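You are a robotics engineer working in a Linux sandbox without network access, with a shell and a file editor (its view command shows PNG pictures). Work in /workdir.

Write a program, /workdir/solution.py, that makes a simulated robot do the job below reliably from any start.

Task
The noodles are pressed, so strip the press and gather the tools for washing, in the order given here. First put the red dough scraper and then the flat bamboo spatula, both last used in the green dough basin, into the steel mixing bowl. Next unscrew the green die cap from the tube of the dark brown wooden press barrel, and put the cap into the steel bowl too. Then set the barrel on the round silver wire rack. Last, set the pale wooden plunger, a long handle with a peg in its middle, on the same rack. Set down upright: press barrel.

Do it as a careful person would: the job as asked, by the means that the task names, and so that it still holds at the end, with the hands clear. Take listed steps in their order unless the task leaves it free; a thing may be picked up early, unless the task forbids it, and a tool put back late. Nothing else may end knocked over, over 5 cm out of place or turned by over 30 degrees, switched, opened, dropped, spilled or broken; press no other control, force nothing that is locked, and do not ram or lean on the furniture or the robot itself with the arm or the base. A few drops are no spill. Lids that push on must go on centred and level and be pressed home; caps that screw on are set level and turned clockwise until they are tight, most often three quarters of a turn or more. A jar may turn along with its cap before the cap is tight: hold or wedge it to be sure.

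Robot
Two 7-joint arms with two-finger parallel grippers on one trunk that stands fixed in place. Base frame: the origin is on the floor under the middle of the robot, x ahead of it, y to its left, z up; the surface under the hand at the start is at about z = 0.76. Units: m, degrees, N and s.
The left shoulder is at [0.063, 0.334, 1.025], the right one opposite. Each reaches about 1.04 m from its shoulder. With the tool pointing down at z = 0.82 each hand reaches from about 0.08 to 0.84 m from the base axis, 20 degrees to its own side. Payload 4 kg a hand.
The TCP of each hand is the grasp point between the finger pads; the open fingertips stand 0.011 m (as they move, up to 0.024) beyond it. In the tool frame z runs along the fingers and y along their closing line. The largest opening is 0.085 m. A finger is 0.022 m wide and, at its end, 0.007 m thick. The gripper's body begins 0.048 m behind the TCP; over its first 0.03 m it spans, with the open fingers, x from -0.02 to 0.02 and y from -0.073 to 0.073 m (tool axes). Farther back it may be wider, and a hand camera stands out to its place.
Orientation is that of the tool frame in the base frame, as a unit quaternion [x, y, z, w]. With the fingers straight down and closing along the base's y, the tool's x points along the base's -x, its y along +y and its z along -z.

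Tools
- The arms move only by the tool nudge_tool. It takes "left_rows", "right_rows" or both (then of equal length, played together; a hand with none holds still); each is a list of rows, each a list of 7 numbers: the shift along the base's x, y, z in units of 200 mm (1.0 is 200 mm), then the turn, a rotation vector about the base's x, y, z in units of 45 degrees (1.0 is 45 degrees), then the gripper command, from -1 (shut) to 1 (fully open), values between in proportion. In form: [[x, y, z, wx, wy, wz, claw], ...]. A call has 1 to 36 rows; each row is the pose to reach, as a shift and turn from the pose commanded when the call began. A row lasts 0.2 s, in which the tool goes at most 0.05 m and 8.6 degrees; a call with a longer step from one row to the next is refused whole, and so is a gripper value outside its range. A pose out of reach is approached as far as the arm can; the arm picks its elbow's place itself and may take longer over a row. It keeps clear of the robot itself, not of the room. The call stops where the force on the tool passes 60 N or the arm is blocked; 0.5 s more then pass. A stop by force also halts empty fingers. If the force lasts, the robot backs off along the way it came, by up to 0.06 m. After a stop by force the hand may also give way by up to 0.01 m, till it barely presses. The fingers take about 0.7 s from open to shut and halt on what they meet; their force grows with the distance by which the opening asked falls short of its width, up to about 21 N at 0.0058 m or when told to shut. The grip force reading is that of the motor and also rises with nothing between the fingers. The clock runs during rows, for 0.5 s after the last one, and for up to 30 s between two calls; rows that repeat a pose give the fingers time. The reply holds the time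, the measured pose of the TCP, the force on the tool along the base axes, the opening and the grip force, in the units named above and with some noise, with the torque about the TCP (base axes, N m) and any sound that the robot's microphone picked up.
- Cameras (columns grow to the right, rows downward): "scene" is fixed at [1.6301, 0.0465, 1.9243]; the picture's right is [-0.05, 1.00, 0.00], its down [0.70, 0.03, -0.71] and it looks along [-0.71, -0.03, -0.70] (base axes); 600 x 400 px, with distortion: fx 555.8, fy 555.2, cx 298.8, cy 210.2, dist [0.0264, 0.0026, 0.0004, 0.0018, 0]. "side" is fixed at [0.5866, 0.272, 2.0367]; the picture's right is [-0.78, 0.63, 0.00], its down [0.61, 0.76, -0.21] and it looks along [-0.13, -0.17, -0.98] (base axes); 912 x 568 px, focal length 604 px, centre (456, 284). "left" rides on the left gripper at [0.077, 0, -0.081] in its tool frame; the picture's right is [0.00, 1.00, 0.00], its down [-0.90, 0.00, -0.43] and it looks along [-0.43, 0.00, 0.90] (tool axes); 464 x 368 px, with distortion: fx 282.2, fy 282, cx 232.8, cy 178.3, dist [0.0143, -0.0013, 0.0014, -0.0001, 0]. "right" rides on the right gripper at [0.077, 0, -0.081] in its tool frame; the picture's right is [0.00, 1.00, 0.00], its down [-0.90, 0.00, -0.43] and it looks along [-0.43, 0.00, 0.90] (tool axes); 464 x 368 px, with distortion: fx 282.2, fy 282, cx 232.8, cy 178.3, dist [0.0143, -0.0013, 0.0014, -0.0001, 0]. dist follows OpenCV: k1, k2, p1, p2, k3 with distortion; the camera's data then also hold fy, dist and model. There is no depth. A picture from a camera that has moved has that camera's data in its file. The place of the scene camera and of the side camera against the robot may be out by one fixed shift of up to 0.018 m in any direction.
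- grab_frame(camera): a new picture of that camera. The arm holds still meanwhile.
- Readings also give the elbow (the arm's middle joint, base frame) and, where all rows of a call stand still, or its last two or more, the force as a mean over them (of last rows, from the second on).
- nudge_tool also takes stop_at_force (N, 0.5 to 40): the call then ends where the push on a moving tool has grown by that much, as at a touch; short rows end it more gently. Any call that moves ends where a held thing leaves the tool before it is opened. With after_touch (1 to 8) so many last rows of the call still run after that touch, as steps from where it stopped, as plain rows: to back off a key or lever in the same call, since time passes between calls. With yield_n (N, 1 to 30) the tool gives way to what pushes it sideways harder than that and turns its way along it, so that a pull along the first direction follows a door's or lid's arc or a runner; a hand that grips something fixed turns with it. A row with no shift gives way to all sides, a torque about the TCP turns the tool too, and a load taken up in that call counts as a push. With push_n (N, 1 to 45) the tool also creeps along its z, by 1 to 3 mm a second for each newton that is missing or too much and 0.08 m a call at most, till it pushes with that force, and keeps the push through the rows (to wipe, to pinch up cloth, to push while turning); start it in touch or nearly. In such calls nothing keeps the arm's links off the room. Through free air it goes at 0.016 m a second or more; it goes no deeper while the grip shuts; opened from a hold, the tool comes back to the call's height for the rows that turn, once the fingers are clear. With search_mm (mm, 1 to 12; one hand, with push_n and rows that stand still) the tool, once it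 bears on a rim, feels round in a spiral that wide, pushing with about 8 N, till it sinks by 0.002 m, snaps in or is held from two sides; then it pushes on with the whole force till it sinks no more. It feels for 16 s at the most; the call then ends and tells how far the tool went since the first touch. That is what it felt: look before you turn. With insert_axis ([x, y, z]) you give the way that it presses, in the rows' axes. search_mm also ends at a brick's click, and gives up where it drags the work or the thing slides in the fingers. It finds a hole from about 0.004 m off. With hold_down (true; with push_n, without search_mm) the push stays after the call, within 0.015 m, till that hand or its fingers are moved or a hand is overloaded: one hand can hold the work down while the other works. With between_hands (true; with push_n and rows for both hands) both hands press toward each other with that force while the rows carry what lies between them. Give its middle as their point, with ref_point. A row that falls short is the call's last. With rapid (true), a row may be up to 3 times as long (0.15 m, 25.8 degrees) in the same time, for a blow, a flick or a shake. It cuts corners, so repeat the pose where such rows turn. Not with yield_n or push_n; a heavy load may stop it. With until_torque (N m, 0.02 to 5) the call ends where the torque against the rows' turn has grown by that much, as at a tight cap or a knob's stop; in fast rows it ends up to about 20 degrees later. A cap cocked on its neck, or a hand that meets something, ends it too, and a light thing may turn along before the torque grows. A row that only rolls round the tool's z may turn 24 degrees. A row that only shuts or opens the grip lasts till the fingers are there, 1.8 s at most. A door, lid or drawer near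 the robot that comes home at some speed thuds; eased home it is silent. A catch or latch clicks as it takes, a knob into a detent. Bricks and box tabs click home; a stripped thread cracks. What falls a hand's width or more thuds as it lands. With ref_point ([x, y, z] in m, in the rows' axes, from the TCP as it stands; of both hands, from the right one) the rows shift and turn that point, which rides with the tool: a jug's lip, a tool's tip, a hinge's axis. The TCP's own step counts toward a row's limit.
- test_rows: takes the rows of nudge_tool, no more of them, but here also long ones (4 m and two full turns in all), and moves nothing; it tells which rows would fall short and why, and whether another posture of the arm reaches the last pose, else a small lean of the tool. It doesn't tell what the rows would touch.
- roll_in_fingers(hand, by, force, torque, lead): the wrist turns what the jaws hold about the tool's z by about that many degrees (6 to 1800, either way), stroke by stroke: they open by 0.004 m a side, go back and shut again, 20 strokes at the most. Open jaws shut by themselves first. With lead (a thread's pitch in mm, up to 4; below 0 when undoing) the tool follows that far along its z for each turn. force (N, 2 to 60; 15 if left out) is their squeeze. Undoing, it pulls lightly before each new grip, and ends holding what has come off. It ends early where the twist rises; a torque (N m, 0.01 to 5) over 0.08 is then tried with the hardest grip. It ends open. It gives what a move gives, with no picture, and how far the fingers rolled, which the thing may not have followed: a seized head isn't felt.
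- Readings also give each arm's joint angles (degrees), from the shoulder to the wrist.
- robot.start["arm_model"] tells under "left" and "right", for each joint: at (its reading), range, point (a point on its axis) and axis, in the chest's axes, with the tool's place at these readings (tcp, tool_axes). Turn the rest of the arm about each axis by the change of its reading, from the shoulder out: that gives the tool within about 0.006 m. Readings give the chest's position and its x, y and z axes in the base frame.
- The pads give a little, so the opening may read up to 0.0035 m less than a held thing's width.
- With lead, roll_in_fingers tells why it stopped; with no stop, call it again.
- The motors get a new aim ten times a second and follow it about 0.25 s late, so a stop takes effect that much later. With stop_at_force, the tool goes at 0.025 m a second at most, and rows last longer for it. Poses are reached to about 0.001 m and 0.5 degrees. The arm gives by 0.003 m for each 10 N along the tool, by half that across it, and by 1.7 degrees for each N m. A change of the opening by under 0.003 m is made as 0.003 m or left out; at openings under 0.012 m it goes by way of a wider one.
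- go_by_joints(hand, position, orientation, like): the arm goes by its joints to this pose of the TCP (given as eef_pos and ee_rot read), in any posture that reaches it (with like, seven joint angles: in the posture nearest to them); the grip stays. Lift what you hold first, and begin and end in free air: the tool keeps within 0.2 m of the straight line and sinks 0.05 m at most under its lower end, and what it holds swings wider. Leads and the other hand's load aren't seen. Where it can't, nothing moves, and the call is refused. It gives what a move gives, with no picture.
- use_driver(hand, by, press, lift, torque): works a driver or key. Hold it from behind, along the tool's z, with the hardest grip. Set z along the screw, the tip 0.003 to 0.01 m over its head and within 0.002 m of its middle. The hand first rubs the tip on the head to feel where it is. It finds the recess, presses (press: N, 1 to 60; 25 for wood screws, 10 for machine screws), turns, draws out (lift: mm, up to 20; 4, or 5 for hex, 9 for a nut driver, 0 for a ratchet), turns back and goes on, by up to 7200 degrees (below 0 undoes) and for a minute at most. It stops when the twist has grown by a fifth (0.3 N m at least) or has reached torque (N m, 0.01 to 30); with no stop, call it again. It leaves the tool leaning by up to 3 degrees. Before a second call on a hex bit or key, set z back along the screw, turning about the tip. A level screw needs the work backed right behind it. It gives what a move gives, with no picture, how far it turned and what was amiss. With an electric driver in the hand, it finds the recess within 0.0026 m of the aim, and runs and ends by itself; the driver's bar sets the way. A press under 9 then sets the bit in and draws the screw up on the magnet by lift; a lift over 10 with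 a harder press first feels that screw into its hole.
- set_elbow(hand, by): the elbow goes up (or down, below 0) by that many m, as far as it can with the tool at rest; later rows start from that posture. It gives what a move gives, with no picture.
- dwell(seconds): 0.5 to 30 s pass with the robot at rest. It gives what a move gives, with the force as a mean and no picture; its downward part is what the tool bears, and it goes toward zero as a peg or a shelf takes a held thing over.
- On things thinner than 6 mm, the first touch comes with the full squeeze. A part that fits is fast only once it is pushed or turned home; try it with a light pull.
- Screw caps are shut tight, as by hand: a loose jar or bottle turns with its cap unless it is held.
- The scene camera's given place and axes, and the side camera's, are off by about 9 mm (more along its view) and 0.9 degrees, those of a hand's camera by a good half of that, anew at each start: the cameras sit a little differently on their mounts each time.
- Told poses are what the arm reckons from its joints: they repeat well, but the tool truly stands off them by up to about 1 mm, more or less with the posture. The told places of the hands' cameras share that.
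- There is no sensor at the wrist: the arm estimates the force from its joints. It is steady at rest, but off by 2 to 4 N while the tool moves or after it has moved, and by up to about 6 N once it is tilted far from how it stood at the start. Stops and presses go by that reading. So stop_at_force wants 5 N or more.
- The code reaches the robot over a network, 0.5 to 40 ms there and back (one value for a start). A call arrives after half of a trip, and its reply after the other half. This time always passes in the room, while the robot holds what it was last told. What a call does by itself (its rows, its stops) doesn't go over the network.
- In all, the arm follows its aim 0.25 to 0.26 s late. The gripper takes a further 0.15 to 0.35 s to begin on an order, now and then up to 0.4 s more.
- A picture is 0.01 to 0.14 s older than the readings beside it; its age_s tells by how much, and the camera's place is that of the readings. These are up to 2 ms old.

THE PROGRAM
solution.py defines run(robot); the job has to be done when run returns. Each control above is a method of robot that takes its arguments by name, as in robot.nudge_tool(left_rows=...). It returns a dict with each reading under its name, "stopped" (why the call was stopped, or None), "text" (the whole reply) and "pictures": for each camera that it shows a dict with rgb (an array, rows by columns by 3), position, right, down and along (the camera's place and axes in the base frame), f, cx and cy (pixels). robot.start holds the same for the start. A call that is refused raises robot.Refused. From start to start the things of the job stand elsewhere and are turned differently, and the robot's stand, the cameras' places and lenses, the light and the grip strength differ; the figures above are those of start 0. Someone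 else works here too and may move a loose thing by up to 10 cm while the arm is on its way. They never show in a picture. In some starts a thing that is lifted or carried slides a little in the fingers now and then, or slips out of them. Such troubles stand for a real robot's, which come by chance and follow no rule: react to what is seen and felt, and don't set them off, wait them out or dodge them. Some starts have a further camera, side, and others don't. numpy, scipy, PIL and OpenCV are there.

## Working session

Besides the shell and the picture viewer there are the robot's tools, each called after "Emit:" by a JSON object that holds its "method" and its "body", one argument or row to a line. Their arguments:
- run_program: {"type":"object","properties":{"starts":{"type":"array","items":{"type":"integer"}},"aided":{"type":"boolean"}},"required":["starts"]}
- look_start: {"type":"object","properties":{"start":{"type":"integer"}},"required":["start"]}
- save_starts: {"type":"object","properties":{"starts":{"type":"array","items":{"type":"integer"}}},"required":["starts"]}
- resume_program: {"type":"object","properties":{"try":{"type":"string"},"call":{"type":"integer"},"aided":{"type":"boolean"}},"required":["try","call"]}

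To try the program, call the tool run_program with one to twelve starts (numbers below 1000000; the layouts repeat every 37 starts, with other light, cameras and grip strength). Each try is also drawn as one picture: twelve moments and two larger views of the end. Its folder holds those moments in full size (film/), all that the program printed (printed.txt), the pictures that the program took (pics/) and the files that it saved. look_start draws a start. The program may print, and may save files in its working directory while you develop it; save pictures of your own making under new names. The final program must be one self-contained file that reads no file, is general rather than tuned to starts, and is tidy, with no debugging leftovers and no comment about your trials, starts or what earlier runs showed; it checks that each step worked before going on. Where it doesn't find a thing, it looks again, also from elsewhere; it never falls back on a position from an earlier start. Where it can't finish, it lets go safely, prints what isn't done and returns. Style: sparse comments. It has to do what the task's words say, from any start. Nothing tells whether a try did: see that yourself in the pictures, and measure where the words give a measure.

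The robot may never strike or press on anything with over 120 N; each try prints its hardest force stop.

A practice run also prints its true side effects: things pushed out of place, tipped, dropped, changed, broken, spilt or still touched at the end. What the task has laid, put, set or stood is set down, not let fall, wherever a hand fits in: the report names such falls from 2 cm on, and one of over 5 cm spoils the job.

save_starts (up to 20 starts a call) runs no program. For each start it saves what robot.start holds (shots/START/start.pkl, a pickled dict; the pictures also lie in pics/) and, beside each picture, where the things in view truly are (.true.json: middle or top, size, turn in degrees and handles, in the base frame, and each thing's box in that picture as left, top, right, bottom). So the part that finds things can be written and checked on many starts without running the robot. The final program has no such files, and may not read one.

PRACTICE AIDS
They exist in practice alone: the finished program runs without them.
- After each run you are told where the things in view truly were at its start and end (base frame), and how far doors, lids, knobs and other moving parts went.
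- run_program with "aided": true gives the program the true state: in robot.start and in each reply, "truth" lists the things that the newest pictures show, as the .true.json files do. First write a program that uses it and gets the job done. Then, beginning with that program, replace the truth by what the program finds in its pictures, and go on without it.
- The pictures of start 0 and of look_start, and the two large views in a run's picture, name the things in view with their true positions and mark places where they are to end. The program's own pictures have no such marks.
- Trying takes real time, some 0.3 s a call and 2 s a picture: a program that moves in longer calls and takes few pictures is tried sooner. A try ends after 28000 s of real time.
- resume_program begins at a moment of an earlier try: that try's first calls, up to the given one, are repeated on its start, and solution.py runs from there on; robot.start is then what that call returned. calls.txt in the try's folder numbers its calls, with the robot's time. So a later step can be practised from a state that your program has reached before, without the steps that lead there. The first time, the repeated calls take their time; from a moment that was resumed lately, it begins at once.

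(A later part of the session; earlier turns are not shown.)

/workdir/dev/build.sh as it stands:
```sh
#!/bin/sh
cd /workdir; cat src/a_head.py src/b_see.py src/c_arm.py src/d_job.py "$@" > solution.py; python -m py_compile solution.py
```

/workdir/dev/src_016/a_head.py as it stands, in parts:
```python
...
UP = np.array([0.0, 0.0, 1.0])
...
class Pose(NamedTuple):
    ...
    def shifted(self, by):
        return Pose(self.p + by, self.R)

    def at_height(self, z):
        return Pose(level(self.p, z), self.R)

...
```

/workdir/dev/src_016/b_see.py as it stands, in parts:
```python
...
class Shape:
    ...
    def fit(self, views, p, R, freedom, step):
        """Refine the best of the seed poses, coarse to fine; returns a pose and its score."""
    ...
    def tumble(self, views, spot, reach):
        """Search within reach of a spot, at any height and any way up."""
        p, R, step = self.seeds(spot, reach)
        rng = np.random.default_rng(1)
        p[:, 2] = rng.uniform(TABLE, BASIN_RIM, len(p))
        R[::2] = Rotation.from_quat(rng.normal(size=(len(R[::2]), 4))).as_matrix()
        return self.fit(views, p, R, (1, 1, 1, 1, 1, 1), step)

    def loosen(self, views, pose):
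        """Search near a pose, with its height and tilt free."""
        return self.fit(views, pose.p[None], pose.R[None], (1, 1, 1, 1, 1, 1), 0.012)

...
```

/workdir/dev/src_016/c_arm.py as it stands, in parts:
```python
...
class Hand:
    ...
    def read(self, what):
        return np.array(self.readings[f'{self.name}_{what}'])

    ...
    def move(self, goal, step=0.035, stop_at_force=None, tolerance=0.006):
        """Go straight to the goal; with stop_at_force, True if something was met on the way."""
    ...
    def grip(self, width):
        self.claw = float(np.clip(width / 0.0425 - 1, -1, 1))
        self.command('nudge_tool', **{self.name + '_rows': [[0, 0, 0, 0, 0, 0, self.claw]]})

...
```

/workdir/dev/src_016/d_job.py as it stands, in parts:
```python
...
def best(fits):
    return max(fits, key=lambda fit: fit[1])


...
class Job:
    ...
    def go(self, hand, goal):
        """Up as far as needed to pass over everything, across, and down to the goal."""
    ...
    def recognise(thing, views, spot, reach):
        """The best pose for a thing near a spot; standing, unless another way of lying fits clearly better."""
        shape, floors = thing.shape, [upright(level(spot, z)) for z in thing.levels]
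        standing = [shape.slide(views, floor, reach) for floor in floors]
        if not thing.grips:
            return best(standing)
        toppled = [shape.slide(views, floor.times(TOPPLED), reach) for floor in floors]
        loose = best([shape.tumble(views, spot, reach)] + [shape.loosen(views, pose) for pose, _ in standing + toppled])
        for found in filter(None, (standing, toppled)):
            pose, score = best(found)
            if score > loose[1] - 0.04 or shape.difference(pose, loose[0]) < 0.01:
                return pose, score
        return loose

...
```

```bash
cd /workdir; sed -n 400,900p src/d_job.py
```

```text
        hand.move(pose.at_height(0.95))
        hand.move(pose.at_height(max(pose.p[2] + 0.03, 0.86)))
        hand.touch(pose, 0.02)
        self.release(hand)
        self.withdraw(hand)

    # The cap

    def steadying_grip(self, barrel, spare=0.0):
        """Where the left hand can hold a wing while the right one works on the cap, or None."""
        above = Pose(barrel.at(CAP_SEAT.p), tool(self.right.azimuth(barrel.p) + 180))
        q = self.right.posture(above)
        if q is None or barrel.tilt > 8:
            return None
        right_arm, obstacles = cKDTree(self.right.chain.links(q)), self.obstacles(BARREL)
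        for yaw in sorted((barrel.yaw, barrel.yaw + 180), key=lambda yaw: -heading(yaw)[1]):
            tips = Pose(barrel.p + 0.11 * heading(yaw) + 0.007 * UP, tool(yaw + 180, -25))
            grip = back(tips, fingertip(0.03))
            way = [grip.shifted(UP * z) for z in (0, 0.05, 0.1, 0.2)]
            if self.fits(self.left, way, obstacles, 0.015 + spare, 0.06):
                if right_arm.query(self.left.chain.links(self.left.posture(grip)))[0].min() > 0.17 + spare:
                    return grip
        return None

    def is_capped(self, barrel):
        seat = barrel.times(CAP_SEAT)
        pose, score = CAP.shape.slide(self.views, seat, 0.005)
        return score > CAP.least and apart(pose.p, seat.p) < 0.012

    def unscrew(self):
        left, right, barrel = self.left, self.right, self.places[BARREL]
        self.places.pop(CAP, None)
        grip = self.steadying_grip(barrel)
        if grip is None:
            self.pick(right, BARREL)
            return
        facing = tool(right.azimuth(barrel.p) + 180)
        self.go(right, Pose(level(barrel.p + [0.02, -0.12, 0], 1.1), facing))
        right.grip(0.062)
        left.grip(0.06)
        self.go(left, grip.shifted(UP * 0.105))
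        if not self.unmoved(BARREL, [right.view()]) or apart(self.places[BARREL].p, barrel.p) > 0.007:
            raise Setback('the barrel has moved')
        self.close_on(left, grip)
        if not 0.02 < left.width < 0.04:
            raise Setback("the fingers missed the barrel's wing")
        seat = barrel.times(CAP_SEAT)
        self.go(right, Pose(seat.p + 0.07 * UP, facing))
        cap, score = CAP.shape.slide([right.view()], seat, 0.02)
        if score < CAP.least or apart(cap.p, seat.p) > 0.012:
            raise Setback('the cap is not where it was')
        work = Pose(cap.p + 0.016 * UP, facing)
        right.move(work.shifted(UP * 0.035))
        if right.touch(work):
            raise Setback('the fingers met something on their way to the cap')
        right.claw = -1.0
        stopped = right.command('roll_in_fingers', hand='right', by=-900, force=40, torque=1.5, lead=-3)
        if 'come off' not in (stopped or '') or not right.holds(CAP):
            raise Setback('the cap has not come off')
        right.load, right.load_pose = CAP, Pose(np.array([0, 0, 0.016]), tool(0))
        self.places[CAP] = cap
        if right.move(right.pose.shifted(UP * 0.025), step=0.005, stop_at_force=12):
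            self.release(right)
            raise Setback('the cap still holds on')
        right.move(Pose(right.pose.p + [0, -0.03, 0.05], facing))
        right.straighten()
        left.grip(0.06)
        self.park(left)

    # Each step does one round of work and returns True once it sees that its part is done.

    def at_rest(self, hand, thing):
        """False, once, for a thing that fell into its place and can be taken up to be set down properly."""
        if thing in self.fallen:
            self.fallen.remove(thing)
            with contextlib.suppress(Setback):
                self.choose_grip(hand, thing)
                return False
        return True

    def tool_to_bowl(self, thing):
        hand = self.left
        self.park(self.right)
        if not hand.load:
            if self.in_bowl(self.locate(thing, self.places[BASIN].p)) and self.at_rest(hand, thing):
                return True
            self.pick(hand, thing)
        self.put_in_bowl(hand)

    def cap_to_bowl(self):
        hand = self.right
        self.park(self.left)
        if not hand.load:
            if CAP not in self.places and self.is_capped(self.locate(BARREL)):
                self.unscrew()
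            else:
                try:
                    cap = self.locate(CAP, self.places[BARREL].p)
                except Trouble:
                    if self.cap_shows_in_bowl():
                        return True
                    raise
                if self.in_bowl(cap) and self.at_rest(hand, CAP):
                    return True
                if np.linalg.norm(cap.p - self.places[BARREL].at(CAP_SEAT.p)) < 0.012:
                    self.locate(BARREL)
                    self.unscrew()
                else:
                    self.pick(hand, CAP)
        if hand.load is BARREL:
            self.stand_on_table(hand, lambda target: self.steadying_grip(target, 0.015) is not None)
        else:
            self.put_in_bowl(hand)

    def part_to_rack(self, thing):
        hand = self.right
        if not hand.load:
            if apart(self.places[thing].p, self.places[RACK].p) > RACK_RADIUS:
                self.locate(RACK)
            if self.on_rack(self.locate(thing)) and self.at_rest(hand, thing):
                return True
            self.pick(hand, thing)
        askew = angle_between(hand.load_pose.R[:, 2], -UP)
        if askew > 80 and self.places[thing].tilt > 60:
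            self.lay_on_table(hand)
        elif askew > 35:
            self.stand_on_table(hand)
        else:
            self.put_on_rack(hand)

    def repeat(self, step):
        for _ in range(12):
            try:
                if step():
                    return
            except (Setback, self.robot.Refused) as setback:
                print(f'Trying again: {setback}')
                self.recover()
        raise Trouble('it failed too often')

    def recover(self):
        """Open whatever holds nothing that is being carried, and lift both hands clear."""
        for hand in (self.right, self.left):
            if hand.load and not hand.holds(hand.load):
                thing = hand.load
                self.release(hand)
                self.places[thing] = self.places[thing].at_height(RACK_TOP)
                self.fallen.add(thing)
            elif not hand.load and hand.claw < -0.9:
                hand.grip(min(0.085, max(0.045, hand.width + 0.025)))
            with contextlib.suppress(Setback, self.robot.Refused):
                self.withdraw(hand)

    def finish(self):
        """Set down whatever is still held and take the hands out of the way."""
        self.recover()
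        for hand in (self.right, self.left):
            with contextlib.suppress(Trouble, self.robot.Refused):
                if hand.load:
                    hand.touch(hand.pose.at_height(TABLE))
                    self.release(hand)
                self.park(hand)


def run(robot):
    job = Job(robot)
    steps = [('look over the table', job.survey),
             ('put the scraper into the bowl', lambda: job.tool_to_bowl(SCRAPER)),
             ('put the spatula into the bowl', lambda: job.tool_to_bowl(SPATULA)),
             ('unscrew the cap and put it into the bowl', job.cap_to_bowl),
             ('set the barrel on the rack', lambda: job.part_to_rack(BARREL)),
             ('set the plunger on the rack', lambda: job.part_to_rack(PLUNGER))]
    try:
        while steps:
            job.repeat(steps[0][1])
            steps.pop(0)
        print('All done.')
    except Trouble as trouble:
        print(f'Stopped: {trouble}. Not done: ' + '; '.join(name for name, _ in steps) + '.')
    finally:
        job.finish()
```

```bash
cd /workdir; ls runs | grep -E '^01[567]' | tr '\n' ' '; echo; cat dev/tail.py; grep -n -i -B25 -A12 "blocked" runs/017_start8/debug.txt | cut -c1-260 | head -120
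```

```text
015_start101 015_start102 015_start103 015_start104 015_start105 015_start106 015_start107 015_start108 015_start109 015_start110 015_start111 015_start112 016_start113 016_start114 016_start115 016_start116 016_start119 016_start122 016_start123 016_start124 016_start126 016_start135 016_start141 016_start145 017_start1 017_start11 017_start13 017_start14 017_start16 017_start18 017_start2 017_start4 017_start5 017_start8 


# ---- development only ----
import pickle, time, traceback
NAMES = {'scraper': 'dough scraper', 'spatula': 'bamboo spatula', 'barrel': 'noodle press barrel', 'plunger': 'noodle press plunger', 'die cap': 'die cap', 'steel bowl': 'steel mixing bowl', 'rack': 'steaming rack', 'dough basin': 'dough basin'}
MID = {'barrel': 0.047, 'plunger': 0.057, 'steel bowl': -0.063, 'rack': -0.024, 'dough basin': -0.076}
def _truth(st):
    tr = st.get('truth')
    if isinstance(tr, dict): tr = tr.get('things', tr)
    return {t['name']: t for t in tr or [] if 'centre' in t and t['name'] in NAMES.values()}
class Spy:
    def __init__(s, robot):
        s.r = robot; s.start = robot.start; s.Refused = robot.Refused; s.T = _truth(robot.start); s.n = 0; s.st = robot.start; s.tag = ''; s.fresh = {}
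    def __getattr__(s, k):
        def call(**kw):
            s.n += 1
            st = getattr(s.r, k)(**kw)
            if 'left_eef_pos' in st: s.st = st
            for n, t in _truth(st).items():
                o = s.T.get(n)
                if o and (np.linalg.norm(np.array(o['centre']) - t['centre']) > 0.004 or (n != 'die cap' and abs(wrap(o.get('yaw', 0) - t.get('yaw', 0))) > 4)):
                    held = [h.load.name for h in JOB[0].hands.values() if h.load] if JOB else []
                    if not any(NAMES[x] == n or (x == 'barrel' and n == 'die cap') for x in held): say('~ moved', n.split()[-1], o['centre'], o.get('yaw'), '->', t['centre'], t.get('yaw'), t.get('tilt'))
                s.T[n] = t
            if st['stopped'] and not (kw.get('stop_at_force') and 'force' in st['stopped']) and 'come off' not in st['stopped']: say('!! stopped', k, st['stopped'][:110])
            for l in st['text'].split('\n'):
                if l.startswith(('sound', 'heard')): say('!!', l[:100])
            return st
        return call
JOB, SPY = [], []
_print = print
def say(*a):
    with open('debug.txt', 'a') as f: _print('[%d %.0fs]' % (SPY[0].n, SPY[0].st['t']), *a, file=f)
def print(*a): say('>>', *a); _print(*a)
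def err(thing, pose):
    t = SPY[0].T.get(NAMES[thing.name])
    out = 'at %s yaw %.0f tilt %.0f' % (pose.p.round(3), pose.yaw, pose.tilt)
    if t:
        out += ' | err %s' % ((pose.at([0, 0, MID.get(thing.name, 0)]) - t['centre']) * 1000).round().astype(int)
        if thing.grips and thing is not CAP: out += ' yaw %.0f' % (wrap(2 * (pose.yaw - t['yaw'])) / 2)
        if t.get('tilt'): out += ' tilt %s' % t['tilt']
    return out
def patch(cls, name):
    def deco(f):
        old = cls.__dict__[name]; static = isinstance(old, staticmethod); old = old.__func__ if static else old
        new = lambda *a, **k: f(old, *a, **k)
        setattr(cls, name, staticmethod(new) if static else new)
    return deco
@patch(Job, '__init__')
def _(old, self, robot): old(self, robot); JOB.append(self)
@patch(Hand, 'view')
def _(old, self):
    pic = self.robot.grab_frame(camera=self.name)['pictures'][self.name]
    v = View(pic, self.pose, self.width); v.adjust(self.mount, self.white); v.n = SPY[0].n
    pickle.dump(dict(n=v.n, cam=self.name, pic={k: x for k, x in pic.items()}, pose=tuple(self.pose), width=self.width, mount=self.mount, white=self.white, truth=dict(SPY[0].T), tag=[f.name for f in traceback.extract_stack()[-6:-2]]), open('log.pkl', 'ab'))
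    return v
@patch(Job, 'survey')
def _(old, self):
    r = old(self)
    pickle.dump({h.name: (h.mount, h.white) for h in self.hands.values()}, open('cal.pkl', 'wb'))
    for t, p in self.places.items(): say('survey', t.name, err(t, p))
    return r
@patch(Job, 'recognise')
def _(old, thing, views, spot, reach):
    pose, q = old(thing, views, spot, reach); say('see', thing.name, 'q %.2f' % q, err(thing, pose)); return pose, q
@patch(Job, 'unmoved')
def _(old, self, thing, views):
    p = self.places[thing]; last = []
    f = thing.shape.slide
    thing.shape.slide = lambda *a: (last.append(f(*a)), last[-1])[1]
    r = old(self, thing, views); del thing.shape.slide
    if not r or thing.grips: say('  check' if r else '  CHECK FAILED', thing.name, 'q %.2f' % last[0][1], 'diff %.0f' % (1000 * thing.shape.difference(p, last[0][0])), err(thing, last[0][0]).split('|')[-1])
    return r
@patch(Hand, 'touch')
def _(old, self, goal, slack=0.0):
    r = old(self, goal, slack)
    if r or slack: say('  touch' if r else '  NO TOUCH', 'z %.4f goal %.4f' % (self.pose.p[2], goal.p[2]), 'F', self.read('force'), 'w %.4f' % self.width)
    return r
@patch(Hand, 'jump')
def _(old, self, goal):
    old(self, goal)
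    if self.white is not None: say('!! jump', self.name, goal.p.round(2), self.read('joint angles').round())
@patch(Hand, 'straighten')
def _(old, self):
    n = SPY[0].n; q = self.read('joint angles').round(); old(self)
    if SPY[0].n > n: say('  elbow', self.name, q, self.read('joint angles').round())
@patch(Hand, 'move')
def _(old, self, goal, *a, **k):
    p0 = self.pose.p
    try: return old(self, goal, *a, **k)
    except FellShort:
        m = goal.inverse().times(self.pose)
        say('!! short', self.name, p0.round(3), '->', goal.p.round(3), 'miss', ((self.pose.p - goal.p) * 1000).round(), '%.1f deg' % np.degrees(Rotation.from_matrix(m.R).magnitude()), self.read('joint angles').round(), [l[:200] for l in SPY[0].st['text'].split('\n') if 'short' in l or 'reach' in l])
        raise
@patch(Job, 'close_on')
def _(old, hand, grip):
    old(hand, grip); say('  shut', hand.name, 'z %.4f slant %.0f w %.4f' % (hand.pose.p[2], angle_between(grip.R[:, 2], -UP), hand.width), hand.read('joint angles').round().astype(int), 'off', min(((np.array(t['centre']) - hand.pose.p) @ hand.pose.R * 1000 for t in SPY[0].T.values()), key=np.linalg.norm, default=np.zeros(3)).round())
_run = run
def run(robot):
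    SPY.append(Spy(robot)); t = time.time()
    try: _run(SPY[0])
    except Exception: print('!!', traceback.format_exc()[-900:])
    print('calls', SPY[0].n, 'end; cpu %.0f s' % time.process_time())
3-[28 52s] survey rack at [ 0.6   -0.501  0.81 ] yaw -80 tilt 0 | err [ 0 -1  0]
4-[28 52s] survey barrel at [ 0.398 -0.245  0.76 ] yaw -177 tilt 0 | err [-1 -1  0] yaw 0
5-[28 52s] survey plunger at [ 0.902 -0.154  0.76 ] yaw 54 tilt 0 | err [ 1 -1  0] yaw 0
6-[32 60s] see scraper q 0.56 at [0.529 0.488 0.862] yaw -142 tilt 2 | err [-1  0  2] yaw -0
7-[38 65s] see scraper q 0.63 at [0.529 0.488 0.861] yaw -143 tilt 3 | err [-1  0  1] yaw -1
8-[42 70s]   check scraper q 0.63 diff 1  err [0 0 1] yaw -0
9-[45 77s]   shut left z 0.8745 slant 0 w 0.0216 [-29  35 -16  92  11  54 -29] off [ 9.  0. 14.]
10-[51 89s]   touch z 0.7900 goal 0.7912 F [-0.5 -0.9  2. ] w 0.0216
11-[52 90s] ~ moved scraper [0.455, 0.099, 0.778] 88.0 -> [0.456, 0.104, 0.773] 88.0 32
12-[60 98s] see scraper q 0.64 at [0.455 0.103 0.774] yaw 90 tilt 33 | err [-1 -1  1] yaw 2 tilt 32
13-[65 107s] see spatula q 0.41 at [0.359 0.411 0.865] yaw 97 tilt 13 | err [ 2  0 10] yaw -2 tilt 7
14-[71 112s] see spatula q 0.48 at [0.356 0.412 0.855] yaw 99 tilt 160 | err [-1  1  0] yaw 0 tilt 7
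15-[75 118s]   check spatula q 0.44 diff 4  err [-1  5  0] yaw -0 tilt 7
16-[77 123s]   touch z 0.8756 goal 0.8709 F [1.2 1.  2.2] w 0.0400
17-[79 125s]   shut left z 0.8773 slant 0 w 0.0208 [-35  17 -23 125  10  39 -94] off [-4. -0. 22.]
18-[85 137s]   touch z 0.8293 goal 0.8310 F [1.5 0.1 1.9] w 0.0208
19-[94 147s] see spatula q 0.56 at [0.455 0.102 0.807] yaw -92 tilt 168 | err [-1  0  1] yaw 0 tilt 10
20-[99 156s] see barrel q 0.57 at [ 0.399 -0.245  0.76 ] yaw 3 tilt 0 | err [ 0 -1  0] yaw 0
21-[103 163s]   check barrel q 0.42 diff 1  err [ 0 -1  0] yaw 0
22-[106 169s]   shut right z 0.8510 slant 0 w 0.0436 [  5  24 -12 120   7  37 -18] off [ 0. -0.  0.]
23-[110 175s]   touch z 0.8510 goal 0.8510 F [ 0.6 -1.2  2.9] w 0.0436
24-[117 181s] see barrel q 0.57 at [ 0.449 -0.196  0.76 ] yaw -11 tilt 0 | err [1 0 0] yaw -0
25-[123 196s]   check barrel q 0.60 diff 2  err [ 1 -1  0] yaw -1
26-[125 204s]   shut left z 0.7884 slant 25 w 0.0288 [ -90  -50 -149   95   -4   26  123] off [-116.    0.   34.]
27-[131 237s] ~ moved cap [0.448, -0.196, 0.851] 169.0 -> [0.448, -0.197, 0.86] -151.0 0
28:[136 254s] !! stopped nudge_tool stopped in row 1 (left hand): the arm was blocked (arm near the robot's body); the commanded pose is now the m
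29-[136 254s] >> Trying again: the left hand was stopped on its way
30-[145 273s]   touch z 0.7862 goal 0.7890 F [-0.8 -0.7  2.9] w 0.0436
31-[154 283s] see die cap q 0.77 at [0.409 0.107 0.771] yaw -85 tilt 20 | err [ 1 -1  1]
32-[156 290s] see rack q 0.50 at [ 0.6   -0.501  0.81 ] yaw 92 tilt 0 | err [ 0 -1  0]
33-[160 296s] see barrel q 0.61 at [ 0.447 -0.197  0.76 ] yaw -11 tilt 0 | err [-1  0  0] yaw 0
34-[164 303s]   check barrel q 0.50 diff 1  err [-1  0  0] yaw -0
35-[167 309s]   shut right z 0.8503 slant 0 w 0.0380 [ 11  29 -11 110   9  42 -38] off [ 1.  0. 43.]
36-[171 316s] !! DROP barrel row 7 tcp [ 0.56  -0.541  0.931]
37-[172 318s] >> Trying again: the barrel slipped out
38-[179 325s] see barrel q 0.45 at [ 0.532 -0.457  0.81 ] yaw 147 tilt 0 | err [-2 -1  0] yaw -0
39-[183 333s] see barrel q 0.58 at [ 0.532 -0.456  0.81 ] yaw -33 tilt 0 | err [-2  0  0] yaw -0
40-[187 341s]   check barrel q 0.47 diff 2  err [ 0 -1  0] yaw -0
```

```bash
cd /workdir; cat dev/t17.py; cat dev/lab.py
```

```text
exec(''.join(open(f'/workdir/src/{f}.py').read() for f in ('a_head','b_see','c_arm','d_job'))); src=open('/workdir/dev/lab.py').read().replace("for f in ('a_head','b_see'): exec(open(f'/workdir/src/{f}.py').read())",""); exec(src)
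class Rb: pass
r=Rb(); r.start=pickle.load(open(f'shots/0/start.pkl','rb'))
MID={BARREL:.047,PLUNGER:.057}
def test(run,th,name,sets,reach=.13,hand='right'):
    by={e['n']:e for e in readlog(run)}
    for ns in sets:
        V=[logview(by[n]) for n in ns]; T=by[ns[-1]]['truth']; t=T[name]; t0=time.time()
        P,q=Job.recognise(th,V,np.array(t['centre'])+[.02,.02,0],reach)
        J=Job(r); J.places={th:P}
        for o,n,z in ((BOWL,'steel mixing bowl',.885),(BASIN,'dough basin',.911),(RACK,'steaming rack',.81)): J.places[o]=upright(level(T[n]['centre'],z))
        h=J.hands[hand]; t1=time.time()
        try: g=J.choose_grip(h,th); gs='slant %.0f askew %.0f cam %.2f'%(angle_between(g.R[:,2],-UP),angle_between(g.R[:,2],-P.R[:,2]),g.R[2,0])
        except Setback as e: gs='no grip'
        print(run[-7:],th.name,ns,'q %.2f'%q,((P.at([0,0,MID.get(th,0)])-t['centre'])*1000).round(),'tilt %.0f'%P.tilt,t.get('tilt'),gs,'%.1fs %.1fs'%(t1-t0,time.time()-t1))
    return J,P
if __name__=='__main__':
    test('runs/012_start7',BARREL,'noodle press barrel',[(185,187),(193,195)],.2)
    test('runs/012_start3',BARREL,'noodle press barrel',[(239,241),(249,251),(253,255),(257,259),(265,267)])
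    test('runs/012_start12',PLUNGER,'noodle press plunger',[(256,258),(260,262),(272,274),(284,286),(288,290),(304,306),(320,322)])
    test('runs/012_start10',CAP,'die cap',[(209,211,213),(215,217),(223,225),(227,229,231)])
    test('runs/012_start21',CAP,'die cap',[(283,285),(287,289,291)])
import pickle,glob,json,time,sys
for f in ('a_head','b_see'): exec(open(f'/workdir/src/{f}.py').read())
np.set_printoptions(precision=3,suppress=True,linewidth=200)
def hand_of(pic):
    A=np.array([pic['right'],pic['down'],pic['along']]).T
    T=np.array([[0,1,0],[-.9026,0,-.4305],[-.4305,0,.9026]]).T
    R=Rotation.from_matrix(A@T.T).as_matrix()
    return Pose(np.array(pic['position'])-R@[.077,0,-.081],R)
def view_of(e):
    v=View(e['pic'],hand_of(e['pic']),e['width']); v.adjust(e['mount'],np.float32(e['white'])); return v
CAPPED=BARREL
NAMES={'scraper':'dough scraper','spatula':'bamboo spatula','capped':'noodle press barrel','barrel':'noodle press barrel','plunger':'noodle press plunger','cap':'die cap','bowl':'steel mixing bowl','rack':'steaming rack','basin':'dough basin'}
def true_pose(T,k):
    t=T[NAMES[k]]; p=np.array(t['centre'],float); R=rz(t['yaw'])
    if k in('capped','barrel'): p[2]-=.047
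    if k=='plunger': p[2]-=.057
    if k=='bowl': p[2]=.885
    if k=='rack': p[2]=.81
    if k=='basin': p[2]=.911
    return Pose(p,R)
def has(e,k):
    T=e['truth']
    if NAMES[k] not in e['seen']: return False
    if k in('capped','barrel'):
        on=np.linalg.norm(np.array(T['die cap']['centre'])-T['noodle press barrel']['centre'])<.05
        return on==(k=='capped')
    return True
def load(): return pickle.load(open('/workdir/dev/D.pkl','rb'))
def draw(v,shape,P,im=None,col=(255,255,0),sc=1):
    im=cv2.resize(v.rgb,None,fx=sc,fy=sc,interpolation=cv2.INTER_CUBIC) if im is None else im
    pts,al,n1,n2=shape.edges; e=(v.eye-P.p)@P.R
    s=(((e-pts)*n1).sum(1)*((e-pts)*n2).sum(1))<0
    for u in v.pixels(P.at(pts[s])):
        if abs(u).max()<2000: cv2.circle(im,(int((u[0]+.5)*sc),int((u[1]+.5)*sc)),1,col,-1)
    return im
def mont(ims,n,out='/workdir/dev/m1.png'):
    H=max(i.shape[0] for i in ims);W=max(i.shape[1] for i in ims); R=(len(ims)+n-1)//n
    o=np.zeros((R*H,n*W,3),np.uint8)
    for k,i in enumerate(ims): o[k//n*H:k//n*H+i.shape[0],k%n*W:k%n*W+i.shape[1]]=i
    cv2.imwrite(out,o[:,:,::-1])
def grey(m): return cv2.cvtColor(np.clip(m*127+128,0,255).astype(np.uint8),cv2.COLOR_GRAY2RGB)
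def readlog(run):
    out=[]
    f=open(glob.glob(f'/workdir/runs/{run}*/log.pkl')[0] if '/' not in str(run) else run+'/log.pkl','rb')
    while True:
        try: out.append(pickle.load(f))
        except EOFError: return out
def logview(e,cal=None):
    v=View(e['pic'],Pose(*e['pose']),e['width']); m,w=(e['mount'],e['white']) if cal is None else cal[e['cam']]
    v.adjust(m,w); return v
def crop(v,im,p,half,sc=2):
    u=v.pixels(np.array(p,float)).round().astype(int); im=cv2.copyMakeBorder(im,half,half,half,half,0)
    u=np.clip(u,0,[v.rgb.shape[1],v.rgb.shape[0]])
    return cv2.resize(im[u[1]:u[1]+2*half,u[0]:u[0]+2*half],None,fx=sc,fy=sc,interpolation=cv2.INTER_CUBIC)
```

```bash
cd /workdir; for r in runs/01[1-7]_*; do [ -f $r/debug.txt ] && grep -H -E "shut left z 0.78" $r/debug.txt | sed -E 's/runs\///; s/\/debug.txt//' | cut -c1-130; done | awk '{print}' | grep "slant 25" | sort -t'[' -k3 | head -120; sed -n 115,128p runs/017_start8/calls.txt | cut -c1-200
```

```text
017_start11:[108 186s]   shut left z 0.7881 slant 25 w 0.0288 [  5  45 -16 102 -26  26 -90] off [-117.   -0.   33.]
016_start122:[108 182s]   shut left z 0.7882 slant 25 w 0.0292 [  5  45 -16 103 -27  26 -90] off [0. 0. 0.]
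017_start14:[125 212s]   shut left z 0.7884 slant 25 w 0.0289 [  6  56  -9  74 -23  50 -83] off [-116.    1.   34.]
017_start8:[125 204s]   shut left z 0.7884 slant 25 w 0.0288 [ -90  -50 -149   95   -4   26  123] off [-116.    0.   34.]
012_start7:[100 154s]   shut left z 0.7877 slant 25 w 0.0288 [ -91  -56 -140   84  -16   37  124] off [-117.   -1.   33.]
015_start102:[106 168s]   shut left z 0.7884 slant 25 w 0.0288 [ -95  -61 -139   72  -20   43  132] off [0. 0. 0.]
012_start17:[193 250s]   shut left z 0.7878 slant 25 w 0.0289 [ 15  65 -12  52 -15  68 -76] off [-116.   -0.   33.]
014_start17:[268 351s]   shut left z 0.7881 slant 25 w 0.0289 [ 16  64  -9  52 -18  68 -74] off [-116.    0.   33.]
016_start135:[106 170s]   shut left z 0.7885 slant 25 w 0.0288 [ 20  52 -48 110  89  49  69] off [0. 0. 0.]
011_start24:[108 171s]   shut left z 0.7885 slant 25 w 0.0288 [ 21  52 -48 110  90  49  69]
013_start17:[210 275s]   shut left z 0.7884 slant 25 w 0.0289 [ 22  64   5  53 -31  71 -68] off [-117.   -0.   33.]
015_start111:[125 201s]   shut left z 0.7885 slant 25 w 0.0288 [ 23  60  -7  62 -21  63 -71] off [0. 0. 0.]
011_start13:[108 167s]   shut left z 0.7885 slant 25 w 0.0288 [ 28  60 -48  87  81  56  82]
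017_start13:[106 173s]   shut left z 0.7884 slant 25 w 0.0288 [ 30  58 -44  88  78  53  81] off [-117.   -2.   34.]
011_start32:[108 169s]   shut left z 0.7876 slant 25 w 0.0288 [ 33  62 -49  84  79  64  72]
015_start106:[106 178s]   shut left z 0.7878 slant 25 w 0.0289 [ 35  60 -44  84  76  60  73] off [0. 0. 0.]
011_start16:[108 166s]   shut left z 0.7887 slant 25 w 0.0289 [ 37  64 -51  79  78  71  64]
017_start16:[107 180s]   shut left z 0.7879 slant 25 w 0.0289 [ 37  64 -51  79  78  71  64] off [-116.   -1.   34.]
014_start6:[269 338s]   shut left z 0.7886 slant 25 w 0.0292 [ 38  59 -41  82  72  59  73] off [-115.    0.   33.]
011_start10:[121 185s]   shut left z 0.7885 slant 25 w 0.0288 [ 38  69 -50  63  77  71  78]
017_start2:[127 209s]   shut left z 0.7883 slant 25 w 0.0288 [ 40  59  34  72 -63  62 -75] off [-118.    1.   35.]
011_start18:[127 194s]   shut left z 0.7881 slant 25 w 0.0288 [ 41  64 -36  66  65  56  96]
013_start21:[178 257s]   shut left z 0.7887 slant 25 w 0.0287 [ 42  56 -28  81  63  48  86] off [-118.    0.   35.]
015_start105:[125 197s]   shut left z 0.7882 slant 25 w 0.0288 [ 42  62 -47  80  78  61  80] off [0. 0. 0.]
015_start107:[106 175s]   shut left z 0.7886 slant 25 w 0.0288 [ 42  64 -50  78  76  72  62] off [0. 0. 0.]
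013_start10:[158 232s]   shut left z 0.7883 slant 25 w 0.0288 [ 42  65 -39  63  67  65  81] off [-117.    0.   34.]
012_start3:[131 193s]   shut left z 0.7895 slant 25 w 0.0287 [ 43  48 -27 102  74  37  77] off [-117.   -0.   36.]
016_start114:[107 177s]   shut left z 0.7895 slant 25 w 0.0288 [ 44  47 -26 101  72  36  79] off [0. 0. 0.]
016_start119:[125 198s]   shut left z 0.7879 slant 25 w 0.0289 [ 44  58 -50  95  81  63  62] off [0. 0. 0.]
016_start113:[125 212s]   shut left z 0.7884 slant 25 w 0.0288 [ 44  61  42  73 -70  66 -73] off [0. 0. 0.]
012_start10:[190 268s]   shut left z 0.7886 slant 25 w 0.0288 [ 44  64 -34  64  63  62  82] off [-118.    0.   34.]
016_start123:[126 205s]   shut left z 0.7889 slant 25 w 0.0288 [ 45  57 -42  88  74  59  67] off [0. 0. 0.]
012_start27:[129 194s]   shut left z 0.7890 slant 25 w 0.0288 [ 45  67 -52  70  79  72  71] off [-116.    0.   35.]
014_start25:[408 516s]   shut left z 0.7895 slant 25 w 0.0289 [ 47  54 -24  81  58  50  78] off [-117.   -1.   35.]
014_start22:[122 188s]   shut left z 0.7883 slant 25 w 0.0288 [ 47  54 -24  82  60  47  83] off [-118.    1.   34.]
013_start3:[161 257s]   shut left z 0.7883 slant 25 w 0.0287 [ 48  46 -19 101  67  32  82] off [-117.   -0.   33.]
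015_start101:[111 176s]   shut left z 0.7888 slant 25 w 0.0289 [ 48  64 -41  70  70  66  73] off [0. 0. 0.]
017_start1:[110 183s]   shut left z 0.7880 slant 25 w 0.0287 [ 48  66 -44  67  72  68  75] off [-117.    0.   33.]
016_start124:[108 177s]   shut left z 0.7875 slant 25 w 0.0288 [ 50  50  -7  87  45  33 100] off [0. 0. 0.]
015_start112:[106 178s]   shut left z 0.7891 slant 25 w 0.0288 [ 50  64 -40  67  68  66  76] off [0. 0. 0.]
011_start21:[127 193s]   shut left z 0.7883 slant 25 w 0.0287 [ 51  53 -11  81  47  40  94]
015_start109:[107 182s]   shut left z 0.7889 slant 25 w 0.0293 [ 52  49 -21  93  59  46  68] off [0. 0. 0.]
011_start8:[181 258s]   shut left z 0.7886 slant 25 w 0.0288 [ 52  52 -35  95  72  52  65]
015_start110:[107 178s]   shut left z 0.7888 slant 25 w 0.0288 [ 53  52 -23  87  58  51  69] off [0. 0. 0.]
013_start7:[117 185s]   shut left z 0.7886 slant 25 w 0.0288 [ 53  55 -30  84  63  56  67] off [-116.    0.   33.]
016_start145:[126 215s]   shut left z 0.7891 slant 25 w 0.0291 [ 53  57 -49  96  83  58  69] off [0. 0. 0.]
011_start30:[107 178s]   shut left z 0.7878 slant 25 w 0.0287 [ 54  48 -24  99  67  41  71]
011_start12:[125 200s]   shut left z 0.7887 slant 25 w 0.0288 [ 54  52 -26  89  63  48  72]
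014_start23:[136 216s]   shut left z 0.7884 slant 25 w 0.0293 [ 54  56 -30  81  64  51  80] off [-116.    1.   33.]
016_start126:[107 179s]   shut left z 0.7885 slant 25 w 0.0289 [ 54  56 -36  87  69  56  69] off [0. 0. 0.]
015_start104:[109 188s]   shut left z 0.7884 slant 25 w 0.0288 [ 56  47 -21 100  66  39  72] off [0. 0. 0.]
013_start12:[147 231s]   shut left z 0.7874 slant 25 w 0.0288 [ 56  50 -20  90  59  45  74] off [-118.   -1.   33.]
014_start19:[165 246s]   shut left z 0.7884 slant 25 w 0.0288 [ 56  55 -26  81  60  50  80] off [-119.    0.   35.]
012_start20:[153 230s]   shut left z 0.7886 slant 25 w 0.0288 [ 57  49 -17  91  53  49  63] off [-118.   -1.   34.]
014_start15:[247 335s]   shut left z 0.7885 slant 25 w 0.0289 [ 58  53 -26  87  62  49  73] off [-117.    1.   34.]
012_start12:[119 191s]   shut left z 0.7880 slant 25 w 0.0288 [ 61  49 -13  90  53  42  77] off [-116.   -2.   34.]
011_start29:[139 214s]   shut left z 0.7890 slant 25 w 0.0287 [ 62  37   9 122  94   6  60]
016_start141:[109 184s]   shut left z 0.7888 slant 25 w 0.0287 [ 64  45  -8 100  55  32  79] off [0. 0. 0.]
016_start116:[107 193s]   shut left z 0.7881 slant 25 w 0.0287 [ 65  54   6  76  27  39 103] off [0. 0. 0.]
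017_start5:[111 185s]   shut left z 0.7879 slant 25 w 0.0287 [ 68  54  11  76  19  38 110] off [-118.    0.   33.]
015_start103:[107 179s]   shut left z 0.7890 slant 25 w 0.0292 [ 70  38  20 122  59  -1  93] off [0. 0. 0.]
011_start5:[121 196s]   shut left z 0.7890 slant 25 w 0.0287 [ 72  55  19  76   9  36 116]
016_start115:[124 190s]   shut left z 0.7884 slant 25 w 0.0289 [-101  -54 -146   84  -18   29  148] off [0. 0. 0.]
017_start4:[124 204s]   shut left z 0.7885 slant 25 w 0.0288 [-101  -55 -145   85  -21   29  151] off [-115.    0.   33.]
012_start21:[249 342s]   shut left z 0.7886 slant 25 w 0.0287 [51 52 -9 81 44 38 97] off [-117.    1.   34.]
014_start9:[149 231s]   shut left z 0.7875 slant 25 w 0.0288 [65 54 -5 77 39 46 85] off [-116.   -2.   33.]
015_start108:[160 271s]   shut left z 0.7894 slant 25 w 0.0288 [83 45  3 97 40 27 95] off [0. 0. 0.]
115 179.9 s grab_frame
116 181.4 s nudge_tool
117 181.4 s grab_frame
118 186.2 s nudge_tool
119 187.3 s nudge_tool
120 188.4 s nudge_tool
121 194.3 s nudge_tool
122 195.6 s nudge_tool
123 195.7 s grab_frame
124 201.9 s nudge_tool
125 203.8 s nudge_tool
126 205.5 s nudge_tool
127 206.4 s nudge_tool
128 206.5 s grab_frame
```

```bash
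cd /workdir; python - <<'E'
p='src/d_job.py'; s=open(p).read()
old="""        loose = best([shape.tumble(views, spot, reach)] + [shape.loosen(views, pose) for pose, _ in standing + toppled])
"""
new="""        free = [shape.tumble(views, spot, reach)] + [shape.loosen(views, pose) for pose, _ in standing + toppled]
        loose = best(fit for fit in free if not thing.levels or fit[0].tilt < 150)  # tall things never rest on end
"""
assert old in s; s=s.replace(old,new)
old="""        self.go(left, grip.shifted(UP * 0.105))
"""
new="""        self.go(left, grip.at_height(1.0))
        left.move(grip.shifted(UP * 0.105))
"""
assert old in s; s=s.replace(old,new)
s=s.replace("# tall things never rest on end","# not balanced upside down")
open(p,'w').write(s)
E
dev/build.sh dev/tail.py; awk 'length>120' src/*.py | wc -l
```

```text
0
```

Emit:
{"method": "run_program", "body": {
  "starts": [8,4,28,7,24,29],
  "aided": true
}}

```text
start 8: the program ran to its end; ended at 389 s after 224 calls; force stops 0; side effects: none; picture: runs/018_start8/film.png
truly, at the start (base frame, m): dough scraper middle [0.53, 0.488, 0.86], turned -142.0 degrees; steel mixing bowl middle [0.44, 0.1, 0.822], turned -90.0 degrees; bamboo spatula middle [0.357, 0.411, 0.855], turned 99.0 degrees; noodle press barrel middle [0.399, -0.244, 0.807], turned -177.0 degrees; die cap middle [0.399, -0.244, 0.851], turned -177.0 degrees; steaming rack top [0.6, -0.5, 0.81], turned -90.0 degrees; noodle press plunger middle [0.901, -0.153, 0.817], turned -126.0 degrees; dough basin middle [0.45, 0.443, 0.835], turned -90.0 degrees; cassava dough middle [0.447, 0.436, 0.809]
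truly, at the end (base frame, m): dough scraper middle [0.458, 0.104, 0.773], turned 90.0 degrees; steel mixing bowl middle [0.44, 0.1, 0.822], turned -90.0 degrees; bamboo spatula middle [0.458, 0.099, 0.806], turned 89.0 degrees; noodle press barrel middle [0.562, -0.54, 0.857], turned 140.0 degrees; die cap middle [0.409, 0.107, 0.77], turned -43.0 degrees; steaming rack top [0.6, -0.5, 0.81], turned -90.0 degrees; noodle press plunger middle [0.644, -0.462, 0.867], turned 140.0 degrees; dough basin middle [0.45, 0.443, 0.835], turned -90.0 degrees; cassava dough middle [0.447, 0.436, 0.809]; steaming rack middle [0.6, -0.5, 0.786], turned -90.0 degrees
All done.
calls 224 end; cpu 38 s

start 4: the program ran to its end; ended at 398 s after 225 calls; force stops 0; side effects: none; picture: runs/018_start4/film.png
truly, at the start (base frame, m): dough scraper middle [0.529, 0.488, 0.86], turned -142.0 degrees; steel mixing bowl middle [0.44, 0.1, 0.822], turned -90.0 degrees; bamboo spatula middle [0.357, 0.411, 0.855], turned 99.0 degrees; noodle press barrel middle [0.553, -0.219, 0.807], turned -165.0 degrees; die cap middle [0.553, -0.219, 0.851], turned -165.0 degrees; steaming rack top [0.502, -0.517, 0.81], turned 93.0 degrees; noodle press plunger middle [0.963, 0.02, 0.817], turned -159.0 degrees; dough basin middle [0.45, 0.443, 0.835], turned -90.0 degrees; cassava dough middle [0.447, 0.436, 0.809]
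truly, at the end (base frame, m): dough scraper middle [0.461, 0.104, 0.773], turned 88.0 degrees; steel mixing bowl middle [0.44, 0.1, 0.822], turned -90.0 degrees; bamboo spatula middle [0.459, 0.1, 0.807], turned 89.0 degrees; noodle press barrel middle [0.462, -0.557, 0.857], turned 120.0 degrees; die cap middle [0.408, 0.109, 0.77], turned -42.0 degrees; steaming rack top [0.502, -0.517, 0.81], turned 93.0 degrees; noodle press plunger middle [0.542, -0.477, 0.867], turned 120.0 degrees; dough basin middle [0.45, 0.443, 0.835], turned -90.0 degrees; cassava dough middle [0.446, 0.436, 0.808]; steaming rack middle [0.502, -0.517, 0.786], turned 93.0 degrees
All done.
calls 225 end; cpu 40 s

start 28: the program ran to its end; ended at 320 s after 183 calls; force stops 0; side effects: none; picture: runs/018_start28/film.png
truly, at the start (base frame, m): dough scraper middle [0.53, 0.488, 0.86], turned -142.0 degrees; steel mixing bowl middle [0.44, 0.1, 0.822], turned -90.0 degrees; bamboo spatula middle [0.357, 0.411, 0.855], turned 99.0 degrees; noodle press barrel middle [0.533, -0.244, 0.807], turned -5.0 degrees; die cap middle [0.533, -0.244, 0.851], turned -5.0 degrees; steaming rack top [0.497, -0.52, 0.81], turned 176.0 degrees; noodle press plunger middle [0.871, -0.245, 0.817], turned -5.0 degrees
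truly, at the end (base frame, m): dough scraper middle [0.457, 0.103, 0.773], turned 88.0 degrees; steel mixing bowl middle [0.44, 0.1, 0.822], turned -90.0 degrees; bamboo spatula middle [0.459, 0.098, 0.806], turned 88.0 degrees; noodle press barrel middle [0.456, -0.559, 0.857], turned -40.0 degrees; die cap middle [0.409, 0.108, 0.77], turned 150.0 degrees; steaming rack top [0.497, -0.52, 0.81], turned 176.0 degrees; noodle press plunger middle [0.539, -0.48, 0.867], turned -40.0 degrees; dough basin middle [0.45, 0.443, 0.835], turned -90.0 degrees; cassava dough middle [0.446, 0.436, 0.808]; steaming rack middle [0.497, -0.52, 0.786], turned 176.0 degrees
All done.
calls 183 end; cpu 32 s

start 7: the program ran to its end; ended at 340 s after 184 calls; force stops 0; side effects: none; picture: runs/018_start7/film.png
truly, at the start (base frame, m): dough scraper middle [0.529, 0.488, 0.86], turned -142.0 degrees; steel mixing bowl middle [0.44, 0.1, 0.822], turned -90.0 degrees; bamboo spatula middle [0.357, 0.411, 0.855], turned 99.0 degrees; noodle press barrel middle [0.5, -0.18, 0.807], turned 0.0 degrees; die cap middle [0.5, -0.18, 0.851], turned 0.0 degrees; steaming rack top [0.491, -0.459, 0.81], turned 92.0 degrees; noodle press plunger middle [0.857, -0.305, 0.817], turned 177.0 degrees; steaming rack middle [0.491, -0.459, 0.786], turned 92.0 degrees; dough basin middle [0.45, 0.443, 0.835], turned -90.0 degrees
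truly, at the end (base frame, m): dough scraper middle [0.457, 0.104, 0.773], turned 88.0 degrees; steel mixing bowl middle [0.44, 0.1, 0.822], turned -90.0 degrees; bamboo spatula middle [0.46, 0.1, 0.807], turned 88.0 degrees; noodle press barrel middle [0.448, -0.496, 0.857], turned -40.0 degrees; die cap middle [0.407, 0.108, 0.77], turned 146.0 degrees; steaming rack top [0.491, -0.459, 0.81], turned 91.0 degrees; noodle press plunger middle [0.531, -0.418, 0.867], turned 140.0 degrees; dough basin middle [0.45, 0.443, 0.835], turned -90.0 degrees; cassava dough middle [0.446, 0.436, 0.808]; steaming rack middle [0.491, -0.459, 0.786], turned 91.0 degrees
All done.
calls 184 end; cpu 32 s

start 24: the program ran to its end; ended at 373 s after 206 calls; force stops 0; side effects: none; picture: runs/018_start24/film.png
truly, at the start (base frame, m): dough scraper middle [0.53, 0.588, 0.86], turned -142.0 degrees; steel mixing bowl middle [0.44, 0.2, 0.822], turned -90.0 degrees; bamboo spatula middle [0.357, 0.511, 0.855], turned 99.0 degrees; noodle press barrel middle [0.569, -0.056, 0.807], turned -13.0 degrees; die cap middle [0.569, -0.056, 0.851], turned -13.0 degrees; steaming rack top [0.655, -0.453, 0.81], turned 3.0 degrees; noodle press plunger middle [0.907, -0.058, 0.817], turned 32.0 degrees
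truly, at the end (base frame, m): dough scraper middle [0.457, 0.204, 0.773], turned 89.0 degrees; steel mixing bowl middle [0.44, 0.2, 0.822], turned -90.0 degrees; bamboo spatula middle [0.457, 0.2, 0.806], turned 88.0 degrees; noodle press barrel middle [0.694, -0.495, 0.857], turned -120.0 degrees; die cap middle [0.409, 0.207, 0.77], turned 123.0 degrees; steaming rack top [0.655, -0.453, 0.81], turned 3.0 degrees; noodle press plunger middle [0.614, -0.414, 0.867], turned 60.0 degrees; dough basin middle [0.45, 0.543, 0.835], turned -90.0 degrees; cassava dough middle [0.447, 0.536, 0.809]; steaming rack middle [0.655, -0.453, 0.786], turned 3.0 degrees
truly, parts that move: dial turns from 0 (shut) to 355 (open) degrees: 0 at the start, 0 to 0 on the way, 0 at the end
All done.
calls 206 end; cpu 34 s

start 29: the program ran to its end; ended at 375 s after 205 calls; force stops 0; side effects: none; picture: runs/018_start29/film.png
truly, at the start (base frame, m): dough scraper middle [0.429, 0.588, 0.86], turned -142.0 degrees; steel mixing bowl middle [0.34, 0.2, 0.822], turned -90.0 degrees; bamboo spatula middle [0.257, 0.511, 0.855], turned 99.0 degrees; noodle press barrel middle [0.491, -0.089, 0.807], turned -28.0 degrees; die cap middle [0.491, -0.089, 0.851], turned -28.0 degrees; steaming rack top [0.443, -0.431, 0.81], turned -86.0 degrees; noodle press plunger middle [0.905, -0.096, 0.817], turned -70.0 degrees
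truly, at the end (base frame, m): dough scraper middle [0.358, 0.206, 0.773], turned 89.0 degrees; steel mixing bowl middle [0.34, 0.2, 0.822], turned -90.0 degrees; bamboo spatula middle [0.358, 0.2, 0.806], turned 89.0 degrees; noodle press barrel middle [0.402, -0.47, 0.857], turned -61.0 degrees; die cap middle [0.306, 0.199, 0.77], turned 126.0 degrees; steaming rack top [0.443, -0.431, 0.81], turned -86.0 degrees; noodle press plunger middle [0.482, -0.391, 0.867], turned -60.0 degrees; dough basin middle [0.35, 0.543, 0.835], turned -90.0 degrees; cassava dough middle [0.347, 0.536, 0.809]; steaming rack middle [0.443, -0.431, 0.786], turned -86.0 degrees; raw noodle nest middle [0.457, -0.728, 0.77]
All done.
calls 205 end; cpu 34 s
```

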